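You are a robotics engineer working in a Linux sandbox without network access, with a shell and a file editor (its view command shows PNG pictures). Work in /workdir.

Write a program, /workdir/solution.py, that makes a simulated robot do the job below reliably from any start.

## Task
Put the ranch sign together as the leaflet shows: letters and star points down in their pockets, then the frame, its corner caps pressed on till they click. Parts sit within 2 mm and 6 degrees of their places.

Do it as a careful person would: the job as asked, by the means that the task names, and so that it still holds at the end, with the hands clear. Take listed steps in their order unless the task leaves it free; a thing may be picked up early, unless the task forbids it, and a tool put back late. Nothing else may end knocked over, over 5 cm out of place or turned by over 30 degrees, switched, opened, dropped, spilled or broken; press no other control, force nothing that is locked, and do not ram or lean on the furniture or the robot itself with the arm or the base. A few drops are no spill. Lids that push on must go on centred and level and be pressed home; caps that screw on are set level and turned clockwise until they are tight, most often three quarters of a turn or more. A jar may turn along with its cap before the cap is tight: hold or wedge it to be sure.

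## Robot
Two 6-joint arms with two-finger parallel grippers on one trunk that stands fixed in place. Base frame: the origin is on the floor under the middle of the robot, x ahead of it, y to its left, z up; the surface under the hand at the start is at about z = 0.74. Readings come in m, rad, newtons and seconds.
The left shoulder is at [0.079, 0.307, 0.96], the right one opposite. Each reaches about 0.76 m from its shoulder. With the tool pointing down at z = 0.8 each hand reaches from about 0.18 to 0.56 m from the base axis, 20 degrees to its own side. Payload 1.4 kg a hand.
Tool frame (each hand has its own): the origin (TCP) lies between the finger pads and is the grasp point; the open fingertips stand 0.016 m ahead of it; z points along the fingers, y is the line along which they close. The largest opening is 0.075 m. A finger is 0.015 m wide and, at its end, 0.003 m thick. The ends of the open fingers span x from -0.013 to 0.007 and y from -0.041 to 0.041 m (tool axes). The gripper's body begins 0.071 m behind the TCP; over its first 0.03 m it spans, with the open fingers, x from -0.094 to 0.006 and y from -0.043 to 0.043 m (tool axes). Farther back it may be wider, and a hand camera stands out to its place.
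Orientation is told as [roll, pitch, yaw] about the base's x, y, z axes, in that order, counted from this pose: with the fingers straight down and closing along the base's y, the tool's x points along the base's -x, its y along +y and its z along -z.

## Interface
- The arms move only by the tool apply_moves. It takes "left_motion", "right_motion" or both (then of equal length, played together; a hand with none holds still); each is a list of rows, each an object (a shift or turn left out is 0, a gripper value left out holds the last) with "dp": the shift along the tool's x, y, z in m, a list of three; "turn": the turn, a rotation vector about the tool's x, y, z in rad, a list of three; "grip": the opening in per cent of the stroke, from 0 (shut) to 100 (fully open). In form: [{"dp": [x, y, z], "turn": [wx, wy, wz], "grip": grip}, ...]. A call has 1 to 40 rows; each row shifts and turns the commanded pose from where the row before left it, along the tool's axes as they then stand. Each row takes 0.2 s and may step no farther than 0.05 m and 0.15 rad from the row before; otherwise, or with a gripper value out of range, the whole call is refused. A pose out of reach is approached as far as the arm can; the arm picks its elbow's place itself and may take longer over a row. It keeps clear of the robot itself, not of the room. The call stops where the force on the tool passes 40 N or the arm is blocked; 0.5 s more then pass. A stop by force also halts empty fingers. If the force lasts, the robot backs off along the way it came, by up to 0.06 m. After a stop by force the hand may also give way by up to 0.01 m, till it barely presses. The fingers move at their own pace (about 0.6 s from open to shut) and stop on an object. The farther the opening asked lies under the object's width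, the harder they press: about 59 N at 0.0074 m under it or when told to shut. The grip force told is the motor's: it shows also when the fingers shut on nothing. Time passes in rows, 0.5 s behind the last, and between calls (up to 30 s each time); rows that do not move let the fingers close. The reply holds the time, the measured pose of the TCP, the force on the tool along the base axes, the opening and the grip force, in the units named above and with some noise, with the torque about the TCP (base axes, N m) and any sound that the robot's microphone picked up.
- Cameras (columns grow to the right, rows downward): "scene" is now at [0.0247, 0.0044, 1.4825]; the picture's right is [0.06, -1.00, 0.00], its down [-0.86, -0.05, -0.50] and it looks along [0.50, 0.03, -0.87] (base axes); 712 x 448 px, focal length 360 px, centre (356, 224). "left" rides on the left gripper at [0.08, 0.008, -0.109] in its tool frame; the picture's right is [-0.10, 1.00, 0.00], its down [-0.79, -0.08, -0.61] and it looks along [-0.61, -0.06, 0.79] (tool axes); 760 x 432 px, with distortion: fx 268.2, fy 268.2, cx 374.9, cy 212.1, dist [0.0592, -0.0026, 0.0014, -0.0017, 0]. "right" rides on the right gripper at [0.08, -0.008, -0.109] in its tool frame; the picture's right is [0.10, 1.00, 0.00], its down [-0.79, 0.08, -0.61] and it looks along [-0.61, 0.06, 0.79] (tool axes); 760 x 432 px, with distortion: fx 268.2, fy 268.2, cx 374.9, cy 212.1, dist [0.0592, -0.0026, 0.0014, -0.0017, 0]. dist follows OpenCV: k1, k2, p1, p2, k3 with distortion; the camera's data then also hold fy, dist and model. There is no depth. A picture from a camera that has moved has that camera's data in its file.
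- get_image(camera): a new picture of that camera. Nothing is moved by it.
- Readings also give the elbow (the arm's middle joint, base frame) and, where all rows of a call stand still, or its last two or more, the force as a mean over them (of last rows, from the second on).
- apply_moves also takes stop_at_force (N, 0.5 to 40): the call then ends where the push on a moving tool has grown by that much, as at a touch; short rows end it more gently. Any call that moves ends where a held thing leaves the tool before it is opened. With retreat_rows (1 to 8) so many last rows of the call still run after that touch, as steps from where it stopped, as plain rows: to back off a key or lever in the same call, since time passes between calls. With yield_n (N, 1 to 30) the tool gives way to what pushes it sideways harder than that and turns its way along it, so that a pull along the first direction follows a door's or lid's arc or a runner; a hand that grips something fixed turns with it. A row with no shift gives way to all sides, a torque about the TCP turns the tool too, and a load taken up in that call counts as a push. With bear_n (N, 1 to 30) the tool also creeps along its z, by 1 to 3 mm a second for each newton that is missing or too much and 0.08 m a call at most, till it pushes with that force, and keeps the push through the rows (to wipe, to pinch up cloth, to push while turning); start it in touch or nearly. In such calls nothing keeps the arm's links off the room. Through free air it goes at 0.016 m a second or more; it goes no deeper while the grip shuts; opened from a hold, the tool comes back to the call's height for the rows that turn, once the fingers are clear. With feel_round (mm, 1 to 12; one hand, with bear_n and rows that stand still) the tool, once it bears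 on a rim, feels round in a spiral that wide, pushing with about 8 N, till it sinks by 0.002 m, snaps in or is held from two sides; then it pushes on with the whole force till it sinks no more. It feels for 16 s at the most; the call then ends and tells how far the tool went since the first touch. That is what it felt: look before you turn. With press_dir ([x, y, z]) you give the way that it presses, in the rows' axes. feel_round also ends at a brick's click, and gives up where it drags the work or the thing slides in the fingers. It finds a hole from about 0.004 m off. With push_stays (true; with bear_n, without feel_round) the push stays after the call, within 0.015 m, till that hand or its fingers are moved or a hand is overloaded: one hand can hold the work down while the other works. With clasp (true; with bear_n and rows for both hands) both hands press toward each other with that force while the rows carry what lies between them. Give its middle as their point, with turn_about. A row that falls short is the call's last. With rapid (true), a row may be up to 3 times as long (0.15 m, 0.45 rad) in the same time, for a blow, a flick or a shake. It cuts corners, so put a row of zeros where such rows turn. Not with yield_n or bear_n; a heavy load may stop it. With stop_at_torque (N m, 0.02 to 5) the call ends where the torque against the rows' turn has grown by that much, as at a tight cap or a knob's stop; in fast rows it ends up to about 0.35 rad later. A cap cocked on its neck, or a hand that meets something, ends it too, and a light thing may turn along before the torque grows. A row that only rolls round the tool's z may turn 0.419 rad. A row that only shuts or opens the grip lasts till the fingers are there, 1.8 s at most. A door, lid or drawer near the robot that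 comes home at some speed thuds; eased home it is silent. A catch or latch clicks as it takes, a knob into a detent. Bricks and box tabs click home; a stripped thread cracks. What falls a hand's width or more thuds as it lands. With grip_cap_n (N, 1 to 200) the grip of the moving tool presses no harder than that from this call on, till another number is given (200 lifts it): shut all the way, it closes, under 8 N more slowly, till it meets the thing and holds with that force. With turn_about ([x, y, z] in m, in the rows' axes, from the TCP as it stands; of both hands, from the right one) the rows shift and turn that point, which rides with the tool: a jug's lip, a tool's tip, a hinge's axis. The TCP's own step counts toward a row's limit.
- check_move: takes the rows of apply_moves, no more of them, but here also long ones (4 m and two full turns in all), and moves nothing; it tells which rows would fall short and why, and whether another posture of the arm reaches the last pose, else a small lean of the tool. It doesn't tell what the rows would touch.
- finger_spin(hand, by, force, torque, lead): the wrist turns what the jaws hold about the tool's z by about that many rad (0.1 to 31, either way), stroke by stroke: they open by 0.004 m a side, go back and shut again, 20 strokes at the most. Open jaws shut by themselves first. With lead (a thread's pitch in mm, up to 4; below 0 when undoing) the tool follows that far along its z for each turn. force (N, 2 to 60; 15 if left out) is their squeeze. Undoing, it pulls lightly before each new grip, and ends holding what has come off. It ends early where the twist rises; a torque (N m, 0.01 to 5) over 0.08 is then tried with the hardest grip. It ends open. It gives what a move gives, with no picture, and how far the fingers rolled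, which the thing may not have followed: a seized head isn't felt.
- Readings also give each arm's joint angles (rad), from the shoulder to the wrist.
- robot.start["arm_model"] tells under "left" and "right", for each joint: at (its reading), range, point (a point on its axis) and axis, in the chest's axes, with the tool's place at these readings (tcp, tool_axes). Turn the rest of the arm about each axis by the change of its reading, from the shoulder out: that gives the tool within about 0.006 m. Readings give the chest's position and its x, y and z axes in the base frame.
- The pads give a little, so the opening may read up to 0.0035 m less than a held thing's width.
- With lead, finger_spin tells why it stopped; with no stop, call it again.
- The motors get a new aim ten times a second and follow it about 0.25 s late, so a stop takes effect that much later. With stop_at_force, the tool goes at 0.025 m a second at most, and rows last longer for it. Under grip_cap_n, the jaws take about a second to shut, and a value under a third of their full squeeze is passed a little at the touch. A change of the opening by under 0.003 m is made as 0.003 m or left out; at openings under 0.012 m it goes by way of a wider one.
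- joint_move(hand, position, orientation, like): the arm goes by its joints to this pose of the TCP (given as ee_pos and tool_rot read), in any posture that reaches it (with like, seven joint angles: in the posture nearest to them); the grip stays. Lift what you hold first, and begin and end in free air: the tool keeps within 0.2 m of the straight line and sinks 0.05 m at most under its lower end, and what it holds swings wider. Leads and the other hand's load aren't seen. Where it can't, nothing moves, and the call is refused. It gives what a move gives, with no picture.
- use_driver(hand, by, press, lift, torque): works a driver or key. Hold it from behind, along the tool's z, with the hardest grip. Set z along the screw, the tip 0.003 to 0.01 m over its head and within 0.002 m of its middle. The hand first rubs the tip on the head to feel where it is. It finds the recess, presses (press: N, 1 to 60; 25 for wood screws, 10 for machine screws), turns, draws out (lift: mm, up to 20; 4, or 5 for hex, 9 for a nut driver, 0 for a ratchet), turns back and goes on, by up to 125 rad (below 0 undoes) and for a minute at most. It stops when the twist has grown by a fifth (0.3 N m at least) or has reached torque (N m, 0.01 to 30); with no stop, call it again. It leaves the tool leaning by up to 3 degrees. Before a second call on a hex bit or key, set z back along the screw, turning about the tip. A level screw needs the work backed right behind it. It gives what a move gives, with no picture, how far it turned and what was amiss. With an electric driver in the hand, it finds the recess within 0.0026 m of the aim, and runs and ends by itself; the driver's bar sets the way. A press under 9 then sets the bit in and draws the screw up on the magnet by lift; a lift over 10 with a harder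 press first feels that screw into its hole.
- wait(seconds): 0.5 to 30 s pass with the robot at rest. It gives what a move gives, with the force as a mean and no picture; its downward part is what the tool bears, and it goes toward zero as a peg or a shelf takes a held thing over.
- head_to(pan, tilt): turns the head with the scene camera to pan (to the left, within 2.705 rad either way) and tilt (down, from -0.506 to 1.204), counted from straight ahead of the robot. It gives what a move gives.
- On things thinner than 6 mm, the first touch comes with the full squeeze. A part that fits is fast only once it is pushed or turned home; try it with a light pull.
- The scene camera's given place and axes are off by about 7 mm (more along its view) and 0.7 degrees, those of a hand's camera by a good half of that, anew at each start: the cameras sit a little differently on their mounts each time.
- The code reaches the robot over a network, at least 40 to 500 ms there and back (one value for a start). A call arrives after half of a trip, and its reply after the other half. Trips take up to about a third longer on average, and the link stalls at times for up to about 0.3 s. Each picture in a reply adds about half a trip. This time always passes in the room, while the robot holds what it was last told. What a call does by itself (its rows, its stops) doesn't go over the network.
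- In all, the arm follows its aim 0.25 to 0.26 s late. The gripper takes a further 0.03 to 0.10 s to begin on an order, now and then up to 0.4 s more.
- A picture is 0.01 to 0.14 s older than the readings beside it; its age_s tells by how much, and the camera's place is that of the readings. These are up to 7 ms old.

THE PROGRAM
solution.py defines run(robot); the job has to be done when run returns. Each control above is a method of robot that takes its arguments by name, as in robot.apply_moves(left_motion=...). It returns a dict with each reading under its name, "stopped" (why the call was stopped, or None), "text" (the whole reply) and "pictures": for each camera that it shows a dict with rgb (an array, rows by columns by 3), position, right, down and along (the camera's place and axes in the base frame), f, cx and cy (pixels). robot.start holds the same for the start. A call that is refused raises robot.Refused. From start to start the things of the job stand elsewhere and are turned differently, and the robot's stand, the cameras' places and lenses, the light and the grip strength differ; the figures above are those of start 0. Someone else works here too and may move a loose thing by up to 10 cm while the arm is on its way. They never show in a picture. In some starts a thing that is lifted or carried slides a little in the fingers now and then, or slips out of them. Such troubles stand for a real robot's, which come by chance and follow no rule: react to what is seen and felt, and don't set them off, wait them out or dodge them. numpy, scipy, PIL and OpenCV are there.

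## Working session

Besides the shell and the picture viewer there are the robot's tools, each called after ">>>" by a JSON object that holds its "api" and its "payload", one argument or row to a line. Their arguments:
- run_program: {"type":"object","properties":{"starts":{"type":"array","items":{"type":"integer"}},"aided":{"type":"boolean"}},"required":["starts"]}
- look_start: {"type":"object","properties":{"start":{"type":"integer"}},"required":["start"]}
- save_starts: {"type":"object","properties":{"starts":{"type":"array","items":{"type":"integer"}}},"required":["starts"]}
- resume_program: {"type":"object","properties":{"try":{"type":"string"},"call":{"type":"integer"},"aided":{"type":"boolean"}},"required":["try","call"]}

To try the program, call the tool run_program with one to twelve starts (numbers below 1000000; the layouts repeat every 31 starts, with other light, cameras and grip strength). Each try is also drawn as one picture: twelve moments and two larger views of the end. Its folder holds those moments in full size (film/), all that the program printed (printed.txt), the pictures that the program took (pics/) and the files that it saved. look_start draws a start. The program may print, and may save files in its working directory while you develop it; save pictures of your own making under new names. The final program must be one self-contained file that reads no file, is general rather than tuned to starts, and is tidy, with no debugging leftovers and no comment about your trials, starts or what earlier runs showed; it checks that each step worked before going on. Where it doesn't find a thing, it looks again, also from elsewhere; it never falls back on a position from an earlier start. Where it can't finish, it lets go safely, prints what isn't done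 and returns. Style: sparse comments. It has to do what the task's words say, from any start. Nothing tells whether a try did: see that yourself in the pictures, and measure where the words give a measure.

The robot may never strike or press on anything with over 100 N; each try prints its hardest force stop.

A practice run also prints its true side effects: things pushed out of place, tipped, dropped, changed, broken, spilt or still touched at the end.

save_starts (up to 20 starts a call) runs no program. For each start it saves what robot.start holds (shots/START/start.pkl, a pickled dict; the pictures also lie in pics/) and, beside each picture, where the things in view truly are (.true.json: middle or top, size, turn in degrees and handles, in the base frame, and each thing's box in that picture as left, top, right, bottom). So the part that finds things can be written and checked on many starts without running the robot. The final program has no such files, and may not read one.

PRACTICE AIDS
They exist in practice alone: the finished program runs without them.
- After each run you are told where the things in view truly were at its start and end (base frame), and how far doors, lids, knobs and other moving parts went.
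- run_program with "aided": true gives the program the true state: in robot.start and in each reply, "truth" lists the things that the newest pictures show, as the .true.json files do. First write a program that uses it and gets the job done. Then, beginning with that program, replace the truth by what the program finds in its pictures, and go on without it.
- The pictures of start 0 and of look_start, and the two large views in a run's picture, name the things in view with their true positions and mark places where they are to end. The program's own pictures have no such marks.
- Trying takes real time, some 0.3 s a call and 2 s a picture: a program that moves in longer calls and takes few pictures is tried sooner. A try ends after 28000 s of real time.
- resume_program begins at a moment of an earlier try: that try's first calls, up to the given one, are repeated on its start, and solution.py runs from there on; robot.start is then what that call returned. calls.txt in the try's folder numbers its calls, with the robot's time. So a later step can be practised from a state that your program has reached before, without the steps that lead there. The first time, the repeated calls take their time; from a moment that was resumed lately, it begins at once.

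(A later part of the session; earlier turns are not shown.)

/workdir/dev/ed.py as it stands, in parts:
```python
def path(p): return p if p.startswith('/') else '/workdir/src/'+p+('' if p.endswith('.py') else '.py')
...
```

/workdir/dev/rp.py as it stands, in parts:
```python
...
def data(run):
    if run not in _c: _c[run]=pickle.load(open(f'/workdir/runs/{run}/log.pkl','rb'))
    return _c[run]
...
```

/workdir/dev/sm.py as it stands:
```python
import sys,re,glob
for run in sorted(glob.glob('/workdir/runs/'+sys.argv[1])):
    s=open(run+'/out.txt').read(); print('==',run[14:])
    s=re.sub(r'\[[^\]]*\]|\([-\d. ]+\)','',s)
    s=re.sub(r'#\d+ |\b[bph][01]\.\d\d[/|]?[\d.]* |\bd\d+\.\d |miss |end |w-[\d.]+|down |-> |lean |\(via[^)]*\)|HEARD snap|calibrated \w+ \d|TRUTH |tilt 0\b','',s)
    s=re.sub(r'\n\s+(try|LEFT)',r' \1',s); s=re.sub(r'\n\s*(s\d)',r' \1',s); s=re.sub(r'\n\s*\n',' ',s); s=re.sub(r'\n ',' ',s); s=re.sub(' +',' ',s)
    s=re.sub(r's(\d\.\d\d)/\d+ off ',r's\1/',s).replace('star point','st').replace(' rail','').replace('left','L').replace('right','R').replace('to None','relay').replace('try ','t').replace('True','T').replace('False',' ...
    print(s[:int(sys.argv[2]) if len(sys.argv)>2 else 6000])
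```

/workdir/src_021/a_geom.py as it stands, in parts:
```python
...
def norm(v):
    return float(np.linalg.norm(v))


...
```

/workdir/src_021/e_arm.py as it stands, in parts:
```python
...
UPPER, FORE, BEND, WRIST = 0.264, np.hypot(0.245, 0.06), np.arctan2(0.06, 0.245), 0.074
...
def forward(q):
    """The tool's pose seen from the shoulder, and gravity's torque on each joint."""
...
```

```bash
cd /workdir/dev; cat ../src/d_view.py; python sm.py '021_start74' 6000; ls ../runs | tail -20
```

```text
# ---------------------------------------------------------------- pictures

FINE = 4
HALF = 3
NEAR = 0.012
VIVID = np.float32(2 * np.eye(3) - 1 / 3)


def clip_near(P):
    out = []
    for a, b in zip(P, np.roll(P, -1, 0)):
        if a[2] >= NEAR:
            out.append(a)
        if (a[2] >= NEAR) != (b[2] >= NEAR):
            out.append(a + (b - a) * (NEAR - a[2]) / (b[2] - a[2]))
    return np.array(out)


class Fit:
    """A fitted pose, with its covariance, the share of its edges that were seen, and their number."""

    def __init__(self, T, cov=None, share=0.0, count=0):
        self.T, self.cov, self.share, self.count = T, cov, share, count


class View:
    """A picture in which shapes are fitted by their edges. Poses are in the camera's frame."""

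    def __init__(self, pic):
        self.rgb = np.asarray(pic["rgb"], np.float32)
        self.soft = cv2.GaussianBlur(self.rgb, (0, 0), 0.6) @ VIVID
        self.h, self.w = self.rgb.shape[:2]
        self.f, self.c = pic["f"], np.array([pic["cx"], pic["cy"]])
        self.dist = np.array(pic.get("dist", np.zeros(5)), float)
        self.told = tidy(pose(np.array([pic["right"], pic["down"], pic["along"]]).T, pic["position"]))
        self.even = self.read(np.stack(np.meshgrid(np.arange(self.w), np.arange(self.h)), -1), self.rgb)

    def project(self, X):
        return X[..., :2] / np.maximum(X[..., 2:], 1e-4) * self.f + self.c

    def distort(self, uv):
        x, y = np.moveaxis((uv - self.c) / self.f, -1, 0)
        k1, k2, p1, p2, k3 = self.dist
        r = np.minimum(x * x + y * y, 9)
        g = 1 + r * (k1 + r * (k2 + r * k3))
        return np.stack([x * g + 2 * p1 * x * y + p2 * (r + 2 * x * x),
                         y * g + p1 * (r + 2 * y * y) + 2 * p2 * x * y], -1) * self.f + self.c

    def read(self, uv, image=None):
        raw = self.distort(uv).astype(np.float32)
        return cv2.remap(self.soft if image is None else image, raw, None, cv2.INTER_CUBIC,
                         borderMode=cv2.BORDER_REPLICATE)

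    def inside(self, uv, edge=2):
        raw = self.distort(uv)
        return ((raw >= edge) & (raw <= (self.w - 1 - edge, self.h - 1 - edge))).all(-1)

    def paint(self, items):
        """Face numbers, FINE times finer than the picture; later items cover earlier ones."""
        ids = np.zeros((self.h * FINE, self.w * FINE), np.uint16)
        firsts, colours, first = [], [np.array([[140.0, 135, 128]])], 1
        for shape, T in items:
            X, eye = apply(T, shape.V), inv(T)[:3, 3]
            uv = self.project(X)
            fine = np.round(((uv + 0.5) * FINE - 0.5).clip(-1e5, 1e5) * 16).astype(np.int32)
            away = shape.centres - eye
            front = (away * shape.normals).sum(1) < 0
            for f in np.lexsort((-(away ** 2).sum(1), shape.layers)):
                if not front[f]:
                    continue
                loops = []
                for loop in shape.faces[f][0]:
                    if X[loop, 2].min() >= NEAR:
                        loops.append(fine[loop])
                    elif X[loop, 2].max() > NEAR:
                        cut = self.project(clip_near(X[loop]))
                        loops.append(np.round(((cut + 0.5) * FINE - 0.5) * 16).astype(np.int32))
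                if loops:
                    cv2.fillPoly(ids, loops, int(first + f), cv2.LINE_8, 4)
            firsts.append(first)
            colours.append(shape.colours)
            first += len(shape.faces)
        return ids, firsts + [first], np.vstack(colours)

    def tint(self, ids, colours, uv, trust):
        """The faces' colours as this picture shows them round the points uv."""
        small, near = ids[FINE // 2::FINE, FINE // 2::FINE], np.zeros((self.h, self.w), np.uint8)
        near[uv[:, 1].astype(int).clip(0, self.h - 1), uv[:, 0].astype(int).clip(0, self.w - 1)] = 1
        cross = cv2.getStructuringElement(cv2.MORPH_CROSS, (3, 3))
        pure = (cv2.erode(small, cross) == cv2.dilate(small, cross)) & (cv2.dilate(near, np.ones((15, 15))) > 0)
        k, seen = small[pure], self.even[pure]
        n = np.bincount(k, minlength=len(colours))[:, None]
        total = np.stack([np.bincount(k, seen[:, c], len(colours)) for c in range(3)], 1)
        colours = colours + trust * (total - n * colours) / (n + 12)
        if n[0] > 50:
            colours[0] = np.median(seen[k == 0], 0)
        return colours

    def edge_points(self, shape, T, gap):
        eye = inv(T)[:3, 3]
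        front = ((shape.centres - eye) * shape.normals).sum(1) < 0
        a, b, f, g = shape.edges.T
        live = np.flatnonzero(np.where(shape.soft, front[f] != front[g], front[f] | front[g]))
        A, B = shape.V[a[live]], shape.V[b[live]]
        depth = np.maximum(apply(T, (A + B) / 2)[:, 2], 0.1)
        n = np.maximum(np.linalg.norm(B - A, axis=1) * self.f / depth / gap, 1).astype(int)
        e = np.repeat(np.arange(len(live)), n)
        s = (np.arange(n.sum()) - np.repeat(np.cumsum(n) - n, n) + 0.5) / n[e]
        return live[e], A[e] + (B - A)[e] * s[:, None], (B - A)[e]

    def measure(self, items, moving, reach, gap, trust):
        """Slides the painted profile of each edge point across the picture and scores each shift."""
        ids, firsts, colours = self.paint(items)
        rows = []
        for k in moving:
            shape, T = items[k]
            edge, P, along = self.edge_points(shape, T, gap)
            rows.append(np.c_[apply(T, P), along @ T[:3, :3].T, shape.edges[edge, 2:] + firsts[k]])
        rows = np.vstack(rows)
        rows = rows[(rows[:, 2] > 0.03) & self.inside(self.project(rows[:, :3]), 5)]
        if len(rows) < 6:
            return None
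        X = rows[:, :3]
        uv = self.project(X)
        colours = self.tint(ids, colours, uv, trust) @ VIVID
        t = self.project(X + 0.01 * rows[:, 3:6]) - uv
        t /= np.linalg.norm(t, axis=1, keepdims=True) + 1e-12
        n = t[:, ::-1] * (1, -1)

        def grid(across):
            return (uv[:, None, None] + n[:, None, None] * across[:, None, None]
                    + t[:, None, None] * np.array([-1.0, 0, 1])[:, None])

        across = np.arange(-(HALF + 1) * 4, (HALF + 1) * 4 + 1) / 4
        fine = np.round((grid(across) + 0.5) * FINE - 0.5).astype(int)
        faces = ids[fine[..., 1].clip(0, self.h * FINE - 1), fine[..., 0].clip(0, self.w * FINE - 1)]
        middle = faces[:, np.abs(across) <= 0.5, 1]
        keep = ((middle == rows[:, 6:7]) | (middle == rows[:, 7:8])).any(1)
        model, m = colours[faces].mean(2), len(across) // 2
        model[:, m - 1], model[:, m + 1] = model[:, m - 2], model[:, m + 2]
        model[:, m] = (model[:, m - 2] + model[:, m + 2]) / 2
        model = 4 * gaussian_filter1d(model, 4 * 0.95, axis=1, order=1, mode="nearest")[:, 4:-4:2]
        taper = np.cos(np.linspace(-1.2, 1.2, model.shape[1]))[:, None] ** 2
        power = (model ** 2 * taper).sum((1, 2))
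        keep &= power > 40
        if keep.sum() < 6:
            return None
        X, uv, n, t, model, power = (v[keep] for v in (X, uv, n, t, model, power))
        spots = grid(np.arange(-(reach + HALF) * 2 - 1, (reach + HALF) * 2 + 2) / 2)
        seen = self.read(spots.reshape(len(X), -1, 2)).reshape(len(X), -1, 3, 3).mean(2)
        seen = np.lib.stride_tricks.sliding_window_view(seen[:, 2:] - seen[:, :-2], model.shape[1], axis=1)
        dot = np.einsum("jdck,jkc->jd", seen, (model * taper).astype(np.float32))
        own = np.einsum("jdck,jdck,k->jd", seen, seen, taper[:, 0].astype(np.float32))
        score = dot / np.sqrt(power[:, None] * (own + 0.04 * power[:, None] + 25))
        return X, n, score.clip(0, 1) ** 2, dot / np.sqrt(power[:, None])

    def slopes(self, X, n, frame):
        """How far each edge point moves across its edge as the frame shifts and turns."""
        z = X[:, 2:]
        g = np.c_[n, -(n * X[:, :2]).sum(1, keepdims=True) / z] * self.f / z
        g = g @ frame[:3, :3]
        return np.c_[g, np.cross(apply(inv(frame), X), g)]

    @staticmethod
    def peaks(score, strength, expect, width):
        reach = (score.shape[1] - 1) / 4
        at = np.arange(score.shape[1]) / 2 - reach
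        top = np.zeros(score.shape, bool)
        top[:, 1:-1] = (strength[:, 1:-1] >= strength[:, :-2]) & (strength[:, 1:-1] > strength[:, 2:])
        k = (top * score * np.exp(-0.5 * ((at - expect[:, None]) / width) ** 2)).argmax(1).clip(1, len(at) - 2)
        j = np.arange(len(k))
        a, b, c = strength[j, k - 1], strength[j, k], strength[j, k + 1]
        off = at[k] + (0.25 * (a - c) / np.minimum(a - 2 * b + c, -1e-6)).clip(-0.5, 0.5)
        return off, score[j, k] * top[j, k], b

    def fit(self, items, moving, frame, sigma, reaches=(6, 3, 2), gap=4.0):
        """Moves the items numbered in moving, which ride on frame, onto their edges in the picture."""
        items, total, rng, frame = list(items), np.zeros(6), np.random.default_rng(0), tidy(frame)
        info = np.diag(1 / sigma ** 2) if sigma.ndim == 1 else np.linalg.inv(sigma)
        root, start, result = np.linalg.cholesky(np.linalg.inv(info)), frame, Fit(frame)
        for turn, reach in enumerate(reaches):
            found = self.measure(items, moving, reach, gap * (1 + (reach > 8)), 1 if turn and reach <= 3 else 0.3)
            if found is None:
                return Fit(frame)
            X, n, score, strength = found
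            J, step = self.slopes(X, n, frame), np.zeros(6)
            if reach > 4:
                step = self.search(J, score, reach, root * (1 if turn == 0 else 0.4), rng)
            for width in (2.0, 1.2, 0.8, 0.6):
                off, quality, contrast = self.peaks(score, strength, J @ step, 1.5 * width)
                miss = off - J @ step
                w = quality ** 2 / (0.16 + (4 / np.maximum(contrast, 1)) ** 2) / (1 + (miss / width) ** 2) ** 2 / 2
                H = J.T * w @ J + info
                step = np.linalg.solve(H, J.T * w @ off - info @ total)
            move = frame @ to_pose(step) @ inv(frame)
            frame = tidy(move @ frame)
            total = to_vec(inv(start) @ frame)
            for k in moving:
                items[k] = (items[k][0], move @ items[k][1])
            good = (quality > 0.45) & (np.abs(off - J @ step) < 0.8)
            result = Fit(frame, np.linalg.inv(H), float(good.mean()), int(good.sum()))
        return result

    @staticmethod
    def search(J, score, reach, root, rng):
        rows, best, size = np.arange(len(J))[:, None], np.zeros((6, 1)), 1.0
        back = np.linalg.inv(root)
        weight = np.sqrt((J @ np.linalg.inv(J.T @ J + back.T @ back) * J).sum(1))
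        weight /= weight.sum() + 1e-12
        scale = min(1.0, 0.6 * reach / np.median(np.linalg.norm(J @ root, axis=1)))
        for blur, count in ((reach / 5, 1500), (reach / 8, 600), (reach / 14, 400), (0.6, 300)):
            field = gaussian_filter1d(maximum_filter1d(score ** 2, 1 + 2 * int(blur), 1), 2 * max(blur, 0.6), 1)
            field = np.pad(field, ((0, 0), (1, 1)))
            tries = np.c_[best, best[:, rng.integers(best.shape[1], size=count)]
                          + scale * size * root @ rng.standard_normal((6, count))]
            k = np.round(2 * (J @ tries + reach) + 1).astype(int).clip(0, field.shape[1] - 1)
            value = weight @ field[rows, k] - 0.003 * ((back @ tries) ** 2).sum(0)
            best, size = tries[:, np.argsort(-value)[:8]], size * 0.45
        return best[:, 0]
== 021_start74
look 18 3 T 
4 R R 20 to 0 t2 HOME s0.75/290 rise -0.1 LEFT T z0.762 
45 A R 0 to 0 t3 HOME s0.80/232 rise -0.1 LEFT T z0.762 
77 N R 0 to 0 t0 HOME s0.75/256 rise -0.3 LEFT T z0.762 
101 C R 0 to 0 t0 HOME s0.67/231 rise 0.5 LEFT T z0.762 
125 H R 0 to 0 t0 HOME s0.84/274 rise 0.5 LEFT T z0.762 s0.82/273 rise -0.0 s0.73/240 rise -0.0 inspected R 2 2 s0.73/252 rise 0.3 s0.87/268 rise 0.3 inspected N 2 2 s0.74/230 rise -0.0 inspected H 1 1
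look 18 3 T 
162 st R 0 to 4 t0 HOME s0.80/172 rise 0.3 LEFT T z0.764 
192 st R 10 to 0 t0 HOME s0.84/191 rise 0.5 LEFT T z0.764 
220 st R -30 relay 241 st L 10 to 3 t0 FAIL t0 FAIL t0 FAIL TROUBLE the part doesn't go in look 18 3 T 
316 EXAMINE st r 0.46 2 is 0 z0.769 
320 st L 20 to 3 t0 HOME s0.80/187 rise 1.1 LEFT T z0.764 
347 st R 0 to 2 t0 HOME s0.64/133 rise 1.0 LEFT T z0.764 
376 st R 20 to 1 t0 FAIL t0 HOME s0.66/142 rise 0.5 LEFT T z0.764 s0.77/128 rise 0.6 s0.72/169 rise 0.9 s0.95/192 rise 0.8 s0.60/146 rise 1.0 s0.82/135 rise 0.5 inspected st 5 5
look 18 2 T 
420 short R 0 to 0 (resync ) t0 STOP stopped in row 11 (R hand): the held thing L the tool; the commanded pose is now the measured one TROUBLE stopped in row 11 (R hand): the held thing L the tool; the commanded pose is now the measured one
look 18 2 T 
441 EXAMINE short r 0.62 13 is 0 z0.767 tilt 12
447 short L 10 to 0 t0 HOME s0.92/374 rise 1.0 LEFT T z0.766 
486 short L 0 to 1 t0 HOME s0.86/342 rise -1.3 LEFT T z0.766 s0.63/434 rise 0.2 inspected short 1 1 s0.56/387 rise -0.1 inspected short 1 1 s0.64/371 rise 0.9 inspected short 1 1 s0.48/382 rise 0.0 inspected short 1 1
look 18 2 T 
540 long L -15 to 0 t0 HOME s0.92/233 rise 2.4 LEFT T z0.766 
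591 long L 0 to 1 t0 FAIL t0 FAIL t0 FAIL TROUBLE the part doesn't go in look 18 2 T 
697 EXAMINE long r is 0 z0.748 
702 long L 10 to 1 t0 HOME s0.67/344 rise 6.8 s0.81/617 rise 8.8 inspected long 0 1 s0.58/500 rise 8.5 inspected long 0 1
LOOSE long z0.770 tilt 6 LEFT F z0.770 tilt 6
757 EXAMINE long r is 0 z0.770 tilt 6
761 long R 0 to 1 t0 HOME s0.85/268 rise -1.3 LEFT T z0.766 s0.48/532 rise -0.0 inspected long 1 1 s0.57/442 rise -0.1 inspected long 1 1 s0.88/301 rise 0.6 inspected long 1 1 s0.58/538 rise 0.8 inspected long 1 1
look 18 2 T 
819 cap R 0 to 1 t1 HOME LEFT T 
849 cap R -30 to 2 t0 HOME LEFT T z0.783 
879 cap R 35 to 0 t0 HOME LEFT T z0.783 
908 cap R 0 relay 933 cap L 10 to 3 t0 HOME LEFT T real 1448 cpu 42 clock 990.2

016_start50
017_start33
017_start38
017_start42
017_start48
017_start49
017_start50
018_start0
019_start48
020_start48
021_start62
021_start64
021_start69
021_start74
021_start81
021_start90
022_start62
023_start62
024_start62
025_start62
```

```bash
cd /workdir/dev; cat p1.py; cat q3.py; cat q7.py; cat rp.py; cat ../src/g_survey.py
```

```text
from lay import *
from collections import Counter
class FakeArm:
    def __init__(s,side): s.side=side; s.sign=1 if side=='left' else -1; s.body=Body(s.sign)
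S=pickle.load(open(sys.argv[1],'rb')); done=set(); arms=[FakeArm('left'),FakeArm('right')]
for k,p in S.items():
    n=int(k.split('start')[1])%31
    if n in done or (len(sys.argv)>2 and n not in eval(sys.argv[2])): continue
    done.add(n); s=Survey(View(p)); b=s.bench; b.parts=[q for q in s.loose_parts() if q.score>.7]; b.others=s.obstacles(b.parts); o=[]; t0=time.time(); moves=0
    for kinds in (LETTER_KINDS,[STAR],[SHORT],[LONG],[CAP]):
        last=None
        for it in range(25):
            parts=sorted(b.loose(kinds),key=lambda p:(p is not last,KINDS.index(p.kind),norm((p.T-b.board)[:2,3])))
            if not parts: break
            for part in parts:
                P=Planner(b,arms,part,Counter()); m=P.best()
                if m: break
            if m:
                moves+=1; w=(' '+part.kind.name[:2]+':')*(part is not last)+'%s%d'%(m.arm.side[0].upper(),round(m.grasp.lean/DEG))+('(%.0f)'%P.total if P.total>6 and part is not last else '')
                if m.place is not None and getattr(m.entries[0],'bank',0): w+='b%d'%round(m.entries[0].bank/DEG)
                part.T=m.end; part.place=m.place; last=part; o.append(w); continue
            for part in parts:
                d=best_drag(b,arms,part)
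                if d: break
            r=min(norm(part.T[:2,3]-a.body.shoulder[:2]) for a in arms)
            if d:
                o.append(' ~%s r%.3f %s%d/%.0f'%(part.kind.name[:2],r,d.arm.side[0],tilt_of(d.start@pose(DOWN))/DEG,1e3*d.arm.body.rough(d.start)[1])); part.T=d.stroke@part.T; last=None
            else:
                o.append(' NONE %s r%.3f'%(part.kind.name,r)); part.place=b.open_places(part.kind)[0]; part.T=b.goal(part.kind,part.place)
    print(n,moves,'%.0fs'%(time.time()-t0),''.join(o))
from common import *
from rp import data
run,side,a,b=sys.argv[1],sys.argv[2],int(sys.argv[3]),int(sys.argv[4])
L=data(run)['log']; sh=np.array([0.06,0.3*(1 if side=='left' else -1),0.96])
def meas(q): return pose(Rotation.from_euler('xyz',q[side+'_tool_rot']).as_matrix()@DOWN,np.array(q[side+'_ee_pos'])-sh)
T=None
for k,l in enumerate(L):
    A=l['args']; r=l['reply']
    if l['name']=='joint_move' and A['hand']==side:
        T=pose(Rotation.from_euler('xyz',A['orientation']).as_matrix()@DOWN,np.array(A['position'])-sh)
    elif l['name']=='apply_moves' and side+'_motion' in A:
        qs=[]
        for row in A[side+'_motion']: T=T@to_pose(np.r_[row['dp'],row['turn']]); qs.append(np.r_[backward(T)[0],backward(T)[1]])
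        qs=np.array(qs)
    else: continue
    if a<=k+1<=b:
        M=meas(r); d=(backward(T)[0]-backward(M)[0])*1e3
        t=[x for x in r['text'].split('\n') if not x.startswith(('left','right','chest','head','clock'))]
        print(k+1,l['name'][:5],len(A.get(side+'_motion',[])),'pos',(M[:3,3]+sh).round(3),'q',backward(M)[0].round(2),'dq',d.round(0),'dp',((T-M)[:3,3]*1e3).round(0),'max',np.abs(qs[:,:6]).max(0).round(2) if l['name']!='joint_move' else '', qs[:,6].min().round(3) if l['name']!='joint_move' else '',t or '')
from rp import *
run,a,b=sys.argv[1],int(sys.argv[2]),int(sys.argv[3]); name=sys.argv[4] if len(sys.argv)>4 else 'star point'
L=data(run)['log']
for k in range(a-1,b):
    l=L[k]; r=l['reply']; side='left' if 'left_motion' in l['args'] else 'right'
    if 'truth' not in r or side+'_ee_pos' not in r: print(k+1,l['name']); continue
    p=np.array(r[side+'_ee_pos']); T=[t for t in r['truth'] if t['name']==name]
    t=min(T,key=lambda t:norm(t['centre']-p)) if T else {}
    print(k+1,l['name'],len(l['args'].get(side+'_motion',[])),p,np.round(r[side+'_tool_rot'],2),r[side+'_gripper_width'],r[side+'_contact_force'],{k:v for k,v in t.items() if k in('centre','tilt','turn')},r.get('heard') or '')
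from common import *
KN={k.name:k for k in KINDS}; KN.update(enumerate(KINDS+TUMBLED))
_c={}
def data(run):
    if run not in _c: _c[run]=pickle.load(open(f'/workdir/runs/{run}/log.pkl','rb'))
    return _c[run]
def pic(run,n):
    l=data(run)['log'][n-1]; (c,p),=l['reply']['pictures'].items(); p=dict(p)
    k=sum(l['name']=='get_image' for l in data(run)['log'][:n-1])
    f=sorted((f for f in glob.glob(f'/workdir/runs/{run}/pics/*.png') if '/000_' not in f),key=lambda f:int(f.split('/')[-1].split('_')[0]))[k]; assert f.endswith(c+'.png')
    p['rgb']=cv2.imread(f)[...,::-1]; return p
class FA:
    at=Arm.at
def sight(run,n):
    s=[s for s in data(run)['sights'] if s['n']==n][0]
    b=Bench(s['board'])
    for name,T,place in s['parts']: p=Part(KN[name],T); p.place=place; b.parts.append(p)
    a=FA(); a.side=s['side']; a.sign=1 if a.side=='left' else -1; a.body=Body(a.sign); a.body.z,a.body.P,a.body.q,a.body.spot=s['z'].copy(),s['P'].copy(),s['q'],s['spot']
    a.width,a.grasp,a.taken=s['width'],s['grasp'],s['taken']; a.held=None if s['held'] is None else b.parts[s['held']]
    v=View(pic(run,n)); a.picture=lambda:v
    return Sight(b,a)
def show(S,scale=1,roi=None): return overlay(S.view,[r[:2] for r in S.expected(S.body.camera())],scale,roi)
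if __name__=='__main__':
    t=[]; opt=dict(n=2,scale=.85,roi=None,board=True,hand=True,raw=False); opt.update(eval('dict(%s)'%(sys.argv[2] if len(sys.argv)>2 else '')))
    for run,idx in eval(sys.argv[1]):
        for n in idx:
            S=sight(run,n)
            if opt['board']: S.board()
            if opt['hand'] and S.arm.held: S.in_hand()
            if opt['raw']: t.append(label(overlay(S.view,[],opt['scale'],opt['roi']),f'{run} {n}'))
            t.append(label(show(S,opt['scale'],opt['roi']),f'{run} {n}'))
    save('a',montage(t,opt['n']))


# ---------------------------------------------------------------- the table from the head's camera

CELL = 0.002
TABLE = np.array([(-0.64, -0.218), (0.64, -0.218), (0.64, 0.46), (-0.64, 0.46)])


def ramp(x, zero, one):
    return np.clip((x - zero) / (one - zero), 0, 1).astype(np.float32)


def disc(size):
    return cv2.getStructuringElement(cv2.MORPH_ELLIPSE, (size, size))


def blobs(mask, least):
    _, labels, stats, _ = cv2.connectedComponentsWithStats(mask.astype(np.uint8))
    return [np.argwhere(labels == k)[:, ::-1] for k in np.argsort(-stats[:, 4]) if k and stats[k, 4] >= least]


class Chart:
    """A picture laid flat on a level plane; columns run along x and rows along y."""

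    def __init__(self, view, camera, low, high, z, cell=CELL):
        self.eye, self.low, self.z, self.cell = camera[:3, 3], np.array(low), z, cell
        self.xy = np.stack(np.meshgrid(*(np.arange(a, b, cell) for a, b in zip(low, high))), -1)
        uv = view.project(apply(inv(camera), np.insert(self.xy, 2, z, -1)))
        self.rgb, self.seen = view.read(uv.clip(-1e4, 1e4), view.rgb), view.inside(uv)

    def cast(self, X, z):
        """Where the rays through these points meet another height."""
        return self.eye + (X - self.eye) * (self.eye[2] - z) / np.maximum(self.eye[2] - X[..., 2:], 0.02)

    def cells(self, X):
        return (self.cast(X, self.z)[..., :2] - self.low) / self.cell

    def point(self, cell, z):
        return self.cast(np.insert(self.low + np.array(cell) * self.cell, 2, self.z, -1), z)

    def cover(self, X, grow=0):
        mask = np.zeros(self.seen.shape, np.uint8)
        cv2.fillConvexPoly(mask, np.round(hull(self.cells(X))).astype(np.int32), 1)
        return cv2.dilate(mask, disc(1 + 2 * grow)) > 0

    def turned(self, image, yaw):
        """The image turned so that the direction yaw runs along its rows, and the way back."""
        size = int(np.hypot(*image.shape))
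        M = np.c_[rz(yaw)[:2, :2], np.array(image.shape[::-1]) / 2 - rz(yaw)[:2, :2] @ (size / 2, size / 2)]
        return cv2.warpAffine(image, M, (size, size), flags=cv2.INTER_LINEAR | cv2.WARP_INVERSE_MAP), M


def best_of(score):
    _, top, _, at = cv2.minMaxLoc(score)
    return top, np.array(at, float)


def find_board(view):
    chart = Chart(view, view.told, (0.22, -0.4), (0.85, 0.5), FACE_Z, 0.004)
    r, g, b = np.moveaxis(chart.rgb / np.median(chart.rgb[chart.seen], 0), -1, 0)
    brown, found = np.float32((r > 1.25 * b) & (r > 1.1 * g) & chart.seen), []
    for yaw in np.arange(-120, -59, 4) * DEG:
        image, back = chart.turned(brown, yaw)
        top, at = best_of(2 * cv2.blur(image, (89, 67)) - cv2.blur(image, (99, 77)))
        found.append((top, yaw, *chart.point(back @ (*at, 1), FACE_Z)))
    _, yaw, x, y, z = max(found)
    return flat(x, y, z, yaw)


class Survey:
    """Finds the loose parts, and whatever else stands on the table, by their colours and outlines."""

    def __init__(self, view, bench=None, hands=(), camera=None, kinds=KINDS):
        self.view, self.bench, self.kinds = view, bench or Bench(find_board(view)), kinds
        self.camera = self.aim_camera(bench is None) if camera is None else camera
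        if self.camera is None:
            return
        bench = self.bench
        table = apply(bench.board, np.insert(TABLE, 2, TABLE_Z - FACE_Z, 1))
        chart = self.chart = Chart(view, self.camera, table.min(0)[:2] - 0.05, table.max(0)[:2] + 0.03, FACE_Z)
        self.known = (chart.cover(table) | chart.cover(table + (0, 0, 0.018))) & chart.seen
        self.board = chart.cover(apply(bench.board, BOARD.V), 1)
        r, g, b = np.moveaxis(chart.rgb / self.table_grey(), -1, 0)
        brightest = np.maximum(r, np.maximum(g, b))
        self.cream, self.red = ramp(np.minimum(g, b), 1.12, 1.42), ramp(r - 1.9 * g + 0.5 * b, -0.1, 0.2)
        self.wood = ramp(r - b, 0.25, 0.5) * ramp(g, 0.7, 0.9) * ramp(np.abs(b / (g + 0.01) - 0.68), 0.17, 0.1)
        self.dark = ramp(brightest, 0.72, 0.5) * ramp(r - b, 0.2, 0.08)
        self.vivid = brightest - np.minimum(r, np.minimum(g, b)) > 0.35
        self.known &= cv2.morphologyEx(np.uint8(brightest < 0.62) * ~self.board, cv2.MORPH_OPEN, disc(17)) == 0
        if camera is None:
            bench.leaflet = self.find_leaflet() or bench.leaflet
        if bench.leaflet:
            self.known &= ~chart.cover(bench.leaflet.sheet, 2)
        for points in hands:
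            self.known &= ~chart.cover(points, 3)
        for part in bench.parts:
            if part.kind.whole in kinds:
                self.known &= ~chart.cover(apply(part.T, part.kind.shape.V), 1)

    def aim_camera(self, first):
        """Where the camera is, by the board's outline. The first picture fixes the board's own place."""
        bench, told = self.bench, self.view.told
        rows = [row for row in bench.scenery(told) if row[2] is True or row[2].place is not None]
        fit = self.view.fit([row[:2] for row in rows], range(len(rows)), inv(told) @ bench.board,
                            spread(15, 15, 8, 0.7, 0.7, 2), (16, 8, 3, 2), 3)
        if fit.share < 0.4:
            return None
        if first:
            bench.board = level(told @ fit.T, FACE_Z)
        return bench.board @ inv(fit.T)

    def table_grey(self):
        rgb, free = self.chart.rgb, self.known & ~self.board
        grey = np.median(rgb[free], 0)
        n = rgb / grey
        bare = np.float32(free & (np.ptp(n, axis=-1) < 0.15) & (n[..., 1] > 0.6) & (n[..., 1] < 1.25))
        return (cv2.blur(rgb * bare[..., None], (41, 41)) + 0.1 * grey) / (cv2.blur(bare, (41, 41)) + 0.1)[..., None]

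    def find_leaflet(self):
        """The upright white sheet, as an obstacle that leans back from its foot."""
        view, chart = self.view, self.chart
        grey = np.median(chart.rgb[self.known & ~self.board], 0)
        white = np.uint8((view.even > np.minimum(1.35 * grey, 235)).all(-1))
        white[int(0.62 * view.h):] = 0
        for pixels in blobs(white, 1500)[:3]:
            outline = np.float32(hull(pixels))
            quad = cv2.approxPolyDP(outline, 0.03 * cv2.arcLength(outline, True), True)[:, 0]
            if len(quad) != 4:
                continue
            quad = quad[np.argsort(-quad[:, 1])]
            rays = apply(self.camera, np.c_[(quad - view.c) / view.f, np.ones(4)])
            A, B, C, D = chart.cast(rays, TABLE_Z)
            if not 0.2 < norm(A - B) < 0.6 or norm(A + B - 2 * self.bench.board[:3, 3]) > 0.9:
                continue
            top = np.clip(chart.eye[2] - (chart.eye[2] - TABLE_Z) * norm(A - B) / norm(C - D), 0.9, 1.1)
            C, D = chart.cast(rays[2:], top)
            along = (B - A) / norm(B - A)
            normal = np.cross(along, (C + D - A - B) / 2)
            normal *= np.sign(normal @ (chart.eye - A)) / norm(normal)
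            back = -0.25 * normal[:2] / norm(normal[:2])
            feet = [A[:2] - 0.005 * along[:2], B[:2] + 0.005 * along[:2]]
            block = Block(feet + [p + back for p in feet], top, (normal, normal @ A + 0.005))
            block.sheet = np.array([A, B, C, D])
            return block

    def stencil(self, kind, T, origin, size):
        """Weights for a part's look at T: for its top or whole outline, and against a rim round it."""
        X, fine = apply(T, kind.shape.V), np.zeros((4 * size, 4 * size), np.uint8)
        cells = self.chart.cells(X) - origin
        loops = [cells[loop] for loop in kind.shape.faces[-1][0]] if kind in LETTER_KINDS else [hull(cells)]
        cv2.fillPoly(fine, [np.round(4 * loop + 1.5).astype(np.int32) for loop in loops], 255)
        inside = cv2.GaussianBlur(cv2.resize(fine, (size, size), interpolation=cv2.INTER_AREA) / np.float32(255),
                                  (0, 0), 0.6)
        weights = (2 * inside - 1) * cv2.dilate(np.uint8(inside > 0.5), disc(7))
        return np.float32(weights / np.abs(weights).sum())

    def small_parts(self, kinds, colour):
        """Candidates as (score, part) at each patch of this colour."""
        chart, found = self.chart, []
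        size = 2 * int(kinds[0].radius / CELL + 9)
        field = np.pad((2 * colour - 1) * self.known, size)
        solid = cv2.morphologyEx(np.uint8(colour * self.known > 0.5), cv2.MORPH_OPEN, disc(3))
        for cells in blobs(cv2.morphologyEx(solid, cv2.MORPH_CLOSE, disc(5)), 25)[:14]:
            middle = cells.mean(0).round()
            low, high = np.minimum(cells.min(0) + 3, middle - 6), np.maximum(cells.max(0) - 3, middle + 6)
            (x0, y0), (x1, y1) = (low + size // 2).astype(int), (high + 3 * size // 2).astype(int)
            floor = self.bench.floor(chart.point(middle, FACE_Z + 0.01))
            spot = chart.point(middle, floor + 0.012)
            for kind in kinds:
                yaws = np.arange(0, kind.period or 1e-6, 7.5 * DEG)
                scores = np.array([cv2.matchTemplate(field[y0:y1, x0:x1], self.stencil(
                    kind, flat(*spot[:2], floor, yaw), middle - size // 2, size), cv2.TM_CCORR) for yaw in yaws])
                for _ in range(1 + int(len(cells) * CELL ** 2 > 2.2 * kind.radius ** 2) * 2):
                    k, j, i = np.unravel_index(scores.argmax(), scores.shape)
                    at = chart.point(low + (i, j), floor + 0.012)
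                    found.append((scores[k, j, i], Part(kind, flat(*at[:2], floor, yaws[k]))))
                    scores[:, max(j - 6, 0):j + 7, max(i - 6, 0):i + 7] = -1
        return found

    def rails(self):
        chart, found = self.chart, []
        face = chart.cover(apply(self.bench.board, np.insert(box(0.16, 0.114), 2, 0, 1)), 0)
        field = np.float32((2 * self.wood - 1) * (self.known & (face | ~self.board)))
        field = cv2.resize(field, None, fx=0.5, fy=0.5, interpolation=cv2.INTER_AREA)
        for yaw in np.arange(0, 180, 1.5) * DEG:
            image, back = chart.turned(field, yaw)
            for kind in (LONG, SHORT):
                n = 2 * int(kind.outline[:, 0].max() / CELL / 2) + 1
                inside, longer, wider = (cv2.boxFilter(image, -1, size, normalize=False)
                                         for size in ((n, 5), (n + 12, 5), (n, 9)))
                score = (0.5 * inside / (5 * n) - 0.3 * (longer - inside) / 60 - 0.2 * (wider - inside) / (4 * n))
                score[inside < 0.3 * 5 * n] = 0
                for _ in range(3):
                    top, at = best_of(score)
                    if top < 0.4:
                        break
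                    cv2.rectangle(score, tuple((at - (n, 3)).astype(int)), tuple((at + (n, 3)).astype(int)), 0, -1)
                    cell = 2 * (back @ (*at, 1)) + 0.5
                    floor = self.bench.floor(chart.point(cell, FACE_Z + 0.016))
                    found.append((top, Part(kind, flat(*chart.point(cell, floor + 0.016)[:2], floor, yaw))))
        return found

    def loose_parts(self):
        """The best candidates that don't overlap, no more of a kind than are still to be placed."""
        found = (self.small_parts(LETTER_KINDS, self.cream) + self.small_parts([STAR], self.red)
                 + self.small_parts([CAP], self.dark) + self.rails())
        parts, taken = [], np.zeros(self.known.shape, bool)
        for score, part in sorted(found, key=lambda row: -row[0]):
            kind = part.kind
            if (score < 0.45 or kind not in self.kinds or any(alike(p, part) for p in self.bench.ruled_out)
                    or sum(p.kind.whole is kind for p in parts + self.bench.parts) >= len(kind.places)):
                continue
            cover = self.chart.cover(apply(part.T, np.insert(kind.outline, 2, kind.height, 1)))
            if (cover & taken).sum() < 0.25 * cover.sum():
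                part.score = score  #DEV
                parts.append(part)
                taken |= cover
        return parts

    def obstacles(self, parts):
        chart, rest = self.chart, (self.vivid | (self.cream > 0.5)) & self.known & ~self.board
        for part in parts:
            rest &= ~chart.cover(apply(part.T, part.kind.shape.V), 4)
        things = [chart.point(cells, TABLE_Z + 0.012)[:, :2] for cells in blobs(cv2.erode(np.uint8(rest), disc(3)), 60)]
        return [Block(grown(hull(P), 0.003), TABLE_Z + 0.045) for P in things]
```

```bash
cd /workdir/dev; cat > q10.py <<'E'
from rp import *
import os
R=[]
for run in [os.path.basename(p) for p in sorted(glob.glob('../runs/'+sys.argv[1]))]:
    D=data(run)
    for side,n,goal,play,load,trim,q,held,k in D['rests']:
        if np.abs(load).max()>0 or np.abs(trim).max()>0: continue
        R.append((goal[2]-BEND,*(q-goal)*1e3,norm((forward(q)[0]-forward(goal)[0])[:3,3])*1e3))
    print(run,[ (s['side'][0],s['z'][:6].round(3)) for s in [[s for s in D['sights'] if s['side']==sd][-1] for sd in ('left','right')]])
R=np.array(R)
for a,b in zip((0,.15,.2,.25,.3,.35,.4,.45,.5,.6,.8,1.2),(.15,.2,.25,.3,.35,.4,.45,.5,.6,.8,1.2,3)):
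    m=(R[:,0]>=a)&(R[:,0]<b)
    if m.any(): print(a,b,m.sum(),'slack %.4f'%(.516*(1-np.cos(a/2))),'med',np.median(R[m,1:],0).round(1),'p90',np.percentile(np.abs(R[m,1:]),90,0).round(1))
E
python q10.py '021_*'
```

```text
021_start62 [('l', array([-0.018, -0.015,  0.016,  0.036,  0.012,  0.016])), ('r', array([-0.016, -0.003, -0.003,  0.026,  0.003, -0.002]))]
021_start64 [('l', array([-0.001, -0.024,  0.008, -0.059, -0.004,  0.045])), ('r', array([-0.013, -0.011,  0.002, -0.028,  0.014, -0.024]))]
021_start69 [('l', array([-0.011, -0.012,  0.006,  0.021,  0.019, -0.024])), ('r', array([-0.001,  0.001,  0.013,  0.07 ,  0.006, -0.041]))]
021_start74 [('l', array([ 0.001, -0.011,  0.008,  0.004,  0.001,  0.003])), ('r', array([ 0.012, -0.011,  0.   ,  0.05 , -0.034,  0.056]))]
021_start81 [('l', array([ 0.004, -0.013,  0.012, -0.034,  0.005,  0.017])), ('r', array([ 0.01 , -0.016,  0.014, -0.041, -0.017,  0.021]))]
021_start90 [('l', array([ 0.005, -0.01 ,  0.011, -0.004,  0.011, -0.024])), ('r', array([ 0.004, -0.015,  0.012,  0.028,  0.008,  0.02 ]))]
0.15 0.2 3 slack 0.0015 med [ -0.8 -13.9  15.2  -7.1  -1.6   2.5   6.4] p90 [ 2.2 19.5 34.7 32.4  2.6  3.3  7. ]
0.2 0.25 6 slack 0.0026 med [-0.3 -0.2 -6.8  1.7 -3.7  2.4  2.7] p90 [ 2.1 29.6 58.1 35.6  6.7  4.6 11.4]
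0.25 0.3 7 slack 0.0040 med [ 0.7 10.1  6.  -5.4  0.8 -1.   3.6] p90 [ 1.9 37.2 46.2 27.   5.   5.5 21.2]
0.3 0.35 7 slack 0.0058 med [-0.4 -5.3 16.7 -9.9 -2.4 -1.2  4.8] p90 [ 2.3 19.8 51.  31.6  8.1  4.8 13.8]
0.35 0.4 10 slack 0.0079 med [ 0.3  2.5 -7.7  1.5 -0.1 -0.1  3.1] p90 [ 3.9 16.3 58.  20.8  5.2  4.7  8.3]
0.4 0.45 17 slack 0.0103 med [-0.5  2.  -0.2 -0.  -0.5  1.   2.4] p90 [ 2.5 14.3 25.8 19.2  5.7  3.8  8.6]
0.45 0.5 13 slack 0.0130 med [ 0.7  5.4  1.9 -8.  -0.1  1.3  3.8] p90 [ 5.9 38.4 66.3 30.4  5.9  4.7 10.9]
0.5 0.6 36 slack 0.0160 med [-0.3 -1.6  3.  -3.5 -0.9  0.1  2.1] p90 [ 2.9 10.8 28.  16.9 12.2  4.9  5.3]
0.6 0.8 132 slack 0.0230 med [ 0.3  0.3  0.7 -2.6 -0.  -0.3  2. ] p90 [ 3.9 10.2 19.2 16.4  6.5  4.6  4.6]
0.8 1.2 262 slack 0.0407 med [ 0.9  0.2  0.  -1.3 -1.   0.4  2. ] p90 [ 5.4  8.7 15.8 13.7  6.4  6.9  5.7]
1.2 3 579 slack 0.0901 med [ 0.5  0.4 -0.4 -0.5 -0.4  0.2  2. ] p90 [ 6.3  8.7 11.7 14.6  9.7  7.2  4.1]
```

```bash
cd /workdir/dev; python q3.py 021_start69 left 170 182 | cut -c1-260;python q3.py 021_start69 right 170 182 | cut -c1-260; cat > q11.py <<'E'
from rp import *
import os
for run in [os.path.basename(p) for p in sorted(glob.glob('../runs/'+sys.argv[1]))]:
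    D=data(run)
    for side,n,goal,play,load,trim,q,held,k in D['rests']:
        if np.abs(load).max()>0 or goal[2]-BEND>0.55: continue
        e=norm((forward(q)[0]-forward(goal)[0])[:3,3])*1e3
        if e>4.5: print(run[9:],k,side[0],n,'goal',goal.round(2),'play',play.round(0),'miss',((q-goal)*1e3).round(0),'trim',(trim[0]*1e3).round(0)[1:4],((forward(q)[0]-forward(goal)[0])[:3,3]*1e3).round(0),int(held))
E
python q11.py '021_*'
```

```text
171 apply 26 pos [ 0.478 -0.141  0.807] q [-0.75  1.2   0.71  0.7  -0.37  0.57] dq [ -4.  16. -18.   7.  -6.   9.] dp [-2. -2. -4.] max [0.75 1.22 0.76 1.13 0.37 1.6 ] 0.012 
172 joint 0 pos [ 0.481 -0.142  0.816] q [-0.75  1.2   0.68  0.72 -0.37  0.57] dq [-2.  5. -4. -3.  0.  3.] dp [ 0. -1. -1.] max   
174 apply 6 pos [ 0.479 -0.147  0.768] q [-0.75  1.3   0.68  0.64 -0.4   0.63] dq [-3. 10.  0. -8. -9. 10.] dp [-2. -2. -5.] max [0.75 1.31 0.7  0.69 0.4  0.64] 0.012 
176 apply 6 pos [ 0.479 -0.148  0.772] q [-0.75  1.28  0.69  0.64 -0.4   0.64] dq [ -2.   6.  11. -11.  -5.   5.] dp [-2. -0. -6.] max [0.75 1.29 0.7  0.66 0.41 0.64] 0.013 
177 apply 6 pos [ 0.478 -0.145  0.764] q [-0.75  1.28  0.72  0.61 -0.4   0.63] dq [ -2.  10. -21.  18.   5.  -3.] dp [-0. -0. -0.] max [0.75 1.29 0.7  0.66 0.39 0.63] 0.013 
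178 apply 6 pos [ 0.479 -0.147  0.778] q [-0.75  1.28  0.67  0.66 -0.4   0.63] dq [-3. 15. -1. -5.  3.  3.] dp [-2. -0. -8.] max [0.75 1.3  0.69 0.67 0.4  0.64] 0.012 
179 apply 31 pos [0.288 0.488 1.086] q [ 0.68 -0.35  1.81  0.94  0.01 -0.01] dq [10. -8.  9.  9.  2. -1.] dp [-5.  0. -2.] max [0.76 1.23 1.82 0.95 0.39 0.64] 0.007 
182 apply 14 pos [ 0.442 -0.146  0.812] q [ 0.38  0.48  1.94  0.28 -0.01  0.05] dq [ 1. 10.  7. -2. -2. -7.] dp [-3. -2. -6.] max [0.38 0.49 1.95 0.83 0.01 0.04] 0.16 
62 183 r 17 goal [ 0.2   1.3   0.58  0.55  0.48 -0.52] play [ 1.  1.  1. -1.  1. -1.] miss [-1.  5.  8. -8.  2. -2.] trim [0. 0. 0.] [-1. -0. -5.] 0
62 187 r 5 goal [ 0.19  1.41  0.52  0.53  0.52 -0.59] play [ 1.  1.  1. -1.  1. -1.] miss [ 3. 12.  1. -6.  4. -1.] trim [  6. -14.   5.] [-2.  2. -7.] 0
62 188 r 5 goal [ 0.19  1.41  0.53  0.53  0.52 -0.59] play [-1.  1.  1. -1. -1.  0.] miss [ -3.   1.  22. -15.   5.  -0.] trim [ -0. -15.   8.] [-2. -1. -7.] 0
62 332 l 23 goal [-0.13  1.18  0.65  1.22 -0.32  1.41] play [-1.  1.  1. -1. -1.  1.] miss [-2. 25. -0.  4. 13.  1.] trim [0. 0. 0.] [ -5.   2. -13.] 1
62 340 l 5 goal [-0.19  1.37  0.22  1.47 -0.18  1.36] play [ 1.  1. -1.  1.  1. -1.] miss [   3.  -91.  195. -134.    1.   -2.] trim [0. 0. 0.] [ 6.  1. -2.] 0
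62 358 l 5 goal [-0.37  1.43  0.48  0.48 -0.21  0.22] play [-0.  1.  1. -1. -1.  1.] miss [  1.   1. -19.   2.  -1.   1.] trim [-12.  17.  -2.] [ 4. -1.  6.] 0
62 359 l 1 goal [-0.37  1.41  0.47  0.51 -0.21  0.22] play [-0. -1. -1.  1. -1.  1.] miss [  0. -13. -27.  19.  -0.   0.] trim [0. 0. 0.] [ 4. -1. 16.] 0
62 366 l 9 goal [-0.38  1.32  0.52  0.56 -0.21  0.21] play [ 1.  1.  1. -1. -1.  1.] miss [-2. 10. 38. -6.  2. -2.] trim [0. 0. 0.] [ -8.   2. -20.] 0
62 369 l 4 goal [-0.37  1.45  0.44  0.51 -0.22  0.22] play [ 1.  1. -1. -1. -1.  1.] miss [ -1.  -1.  -5. -12.  -7.   1.] trim [0. 0. 0.] [ 3. -3.  5.] 0
62 371 l 5 goal [-0.37  1.45  0.44  0.51 -0.22  0.22] play [ 1.  1.  1. -1.  1.  1.] miss [  2. -14.   6. -31.   2.   0.] trim [-9. 20. -6.] [ 8. -1. 11.] 0
62 372 l 2 goal [-0.37  1.43  0.42  0.55 -0.22  0.22] play [ 0. -1. -1.  1.  0.  1.] miss [  2.  -6. -15.  27.   1.   3.] trim [0. 0. 0.] [-0.  2.  6.] 0
62 373 l 5 goal [-0.37  1.43  0.42  0.55 -0.22  0.22] play [-1.  1.  1. -1. -1. -1.] miss [ -3.   9.  10. -19.   1.  -5.] trim [  3.   8. -14.] [-1. -2. -7.] 0
62 451 l 5 goal [-0.01  1.11  0.68  1.3   0.01 -1.78] play [ 1. -1. -1.  1. -1.  1.] miss [  1.  -7. -11.   6.  -1.  -1.] trim [0. 0. 0.] [2. 0. 7.] 0
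64 107 l 5 goal [-1.15  1.27  0.65  1.33 -0.16  1.86] play [-1.  1.  1. -1.  0.  1.] miss [ -2.   5.   9. -10.  -2.   4.] trim [-8.  8. -5.] [-1.  0. -5.] 0
64 146 r 17 goal [ 0.03  1.34  0.41  1.25  0.69 -1.3 ] play [ 1. -1.  1. -1.  1. -1.] miss [ -1. -21.  15.  -7.  -3.  -3.] trim [0. 0. 0.] [ 2. -1.  7.] 0
64 185 r 23 goal [ 0.11  1.41  0.59  0.26 -0.23  1.76] play [-1.  1. -1. -1. -1.  1.] miss [  4.  24. -56.  20.  -6.   0.] trim [0. 0. 0.] [4. 2. 4.] 0
69 103 r 16 goal [-0.08  1.21  0.63  0.71 -0.39  0.65] play [ 1.  1.  1. -1. -1.  1.] miss [  1.   3.  80. -24.  -0.   4.] trim [0. 0. 0.] [-14.   2. -27.] 0
69 106 r 4 goal [-0.08  1.28  0.69  0.6  -0.4   0.67] play [ 1.  1.  1. -1. -1.  1.] miss [ 1. 12.  1.  6.  3.  2.] trim [0. 0. 0.] [-4.  1. -8.] 0
69 169 l 5 goal [-0.16  1.14  0.78  1.16 -0.3  -1.7 ] play [ 1. -1. -1.  1.  1.  1.] miss [ 2. -1. -8. -8.  1.  1.] trim [0. 0. 0.] [4. 1. 3.] 0
69 171 l 25 goal [-0.75  1.2   0.69  0.71 -0.37  0.57] play [-1.  1.  1. -1. -1.  1.] miss [ -1.   2.  24. -14.   1.  -4.] trim [0. 0. 0.] [-2.  2. -8.] 0
69 177 l 5 goal [-0.75  1.28  0.69  0.64 -0.4   0.63] play [-0.  1.  1. -1.  1. -1.] miss [  1.  -4.  32. -29.   0.  -2.] trim [-6. 13. -2.] [-1.  1. -6.] 0
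69 178 l 5 goal [-0.75  1.28  0.69  0.64 -0.4   0.63] play [-1.  1.  1. -1.  1.  1.] miss [ -0.  -5. -21.  23.   0.   1.] trim [-4. -3. 12.] [ 1. -1.  8.] 0
69 207 l 5 goal [-0.36  1.16  0.66  0.93 -0.02 -0.03] play [ 1. -1. -1.  1. -1. -1.] miss [  2.  10. -33.  16.  -2.  -1.] trim [0. 0. 0.] [ 3. -0.  4.] 0
69 219 l 5 goal [-0.3   1.14  0.74  1.02 -0.6   1.22] play [-1. -1. -1.  1. -1.  1.] miss [-3. -8. -1. -4. -1.  1.] trim [0. 0. 0.] [ 2. -2.  5.] 0
69 262 r 8 goal [ 0.08  1.3   0.58  0.43  0.34 -0.31] play [-1.  1.  1. -1.  1. -1.] miss [-0. 15. 21. -9.  3.  4.] trim [0. 0. 0.] [ -5.   0. -17.] 0
69 274 r 8 goal [ 0.08  1.31  0.56  0.44  0.34 -0.31] play [-1.  1.  1. -1.  1. -1.] miss [  1.  13.   1. -11.  -4.   6.] trim [0. 0. 0.] [ 0.  0. -8.] 0
69 282 r 8 goal [ 0.08  1.3   0.58  0.43  0.34 -0.31] play [-1.  1.  1. -1.  1. -1.] miss [ -1.  -6.  45. -25.  -3.  -2.] trim [0. 0. 0.] [ -4.  -1. -11.] 0
69 308 r 10 goal [ 0.    1.22  0.71  0.52  0.56 -0.63] play [-1.  1.  1. -1.  1. -1.] miss [  2.   8.  28. -15.  -6.   1.] trim [0. 0. 0.] [ -5.   0. -14.] 0
69 313 r 5 goal [-0.    1.29  0.77  0.39  0.56 -0.61] play [ 1.  1.  1. -1.  1.  1.] miss [-0.  2. 11.  8. 15. 12.] trim [-3.  6. -3.] [-6.  3. -5.] 0
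69 314 r 5 goal [-0.    1.28  0.77  0.39  0.56 -0.61] play [ 1.  1.  1. -1. -1. -1.] miss [  4.   1.  -1. -24.  -0.   1.] trim [-4.  1. -7.] [4. 2. 2.] 0
69 315 r 5 goal [-0.    1.28  0.77  0.39  0.56 -0.61] play [-1.  1.  1. -1. -1. -1.] miss [ 1.  1. 11. -1. -3.  0.] trim [-5.  1.  4.] [-3.  0. -5.] 0
69 328 r 10 goal [ 0.    1.21  0.73  0.49  0.55 -0.59] play [-1.  1.  1. -1.  1. -1.] miss [ 1.  5. 21. -5. -9.  4.] trim [0. 0. 0.] [ -5.  -0. -11.] 0
69 349 l 24 goal [-0.38  1.18  0.7   1.08  0.03 -0.69] play [ 1.  1.  1. -1.  1. -1.] miss [ 11.  29. -46.  19.   3.   8.] trim [0. 0. 0.] [ 5.  5. -3.] 1
69 487 l 23 goal [ 0.45  1.25  0.7   0.68  0.19 -1.93] play [ 1.  1.  1. -1.  1. -1.] miss [  7.  41. -71.  36.  -3.  -3.] trim [0. 0. 0.] [ 1.  5. -3.] 0
69 489 l 3 goal [ 0.45  1.29  0.71  0.62  0.19 -1.93] play [-1.  1.  1. -1.  1.  1.] miss [  3.  44. -71.  33.   0.  -2.] trim [0. 0. 0.] [ 2.  3. -5.] 0
69 501 l 16 goal [ 0.73  1.29  0.53  1.17 -0.72  1.4 ] play [ 1.  1.  1. -1. -1.  1.] miss [  2.  67. -58.  23.   1.  -8.] trim [0. 0. 0.] [ -3.  -1. -20.] 0
69 508 l 17 goal [ 0.03  1.2   0.75  0.92 -0.87  1.59] play [-1.  1.  1. -1. -1.  1.] miss [-1. 10.  5. -5. 21.  1.] trim [0. 0. 0.] [-1.  2. -9.] 1
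90 39 r 18 goal [-0.37  1.19  0.66  0.78  0.16 -0.35] play [-1.  1.  1. -1.  1. -1.] miss [  2.  -2.  21. -18.  -2.   1.] trim [0. 0. 0.] [-0.  1. -4.] 0
```

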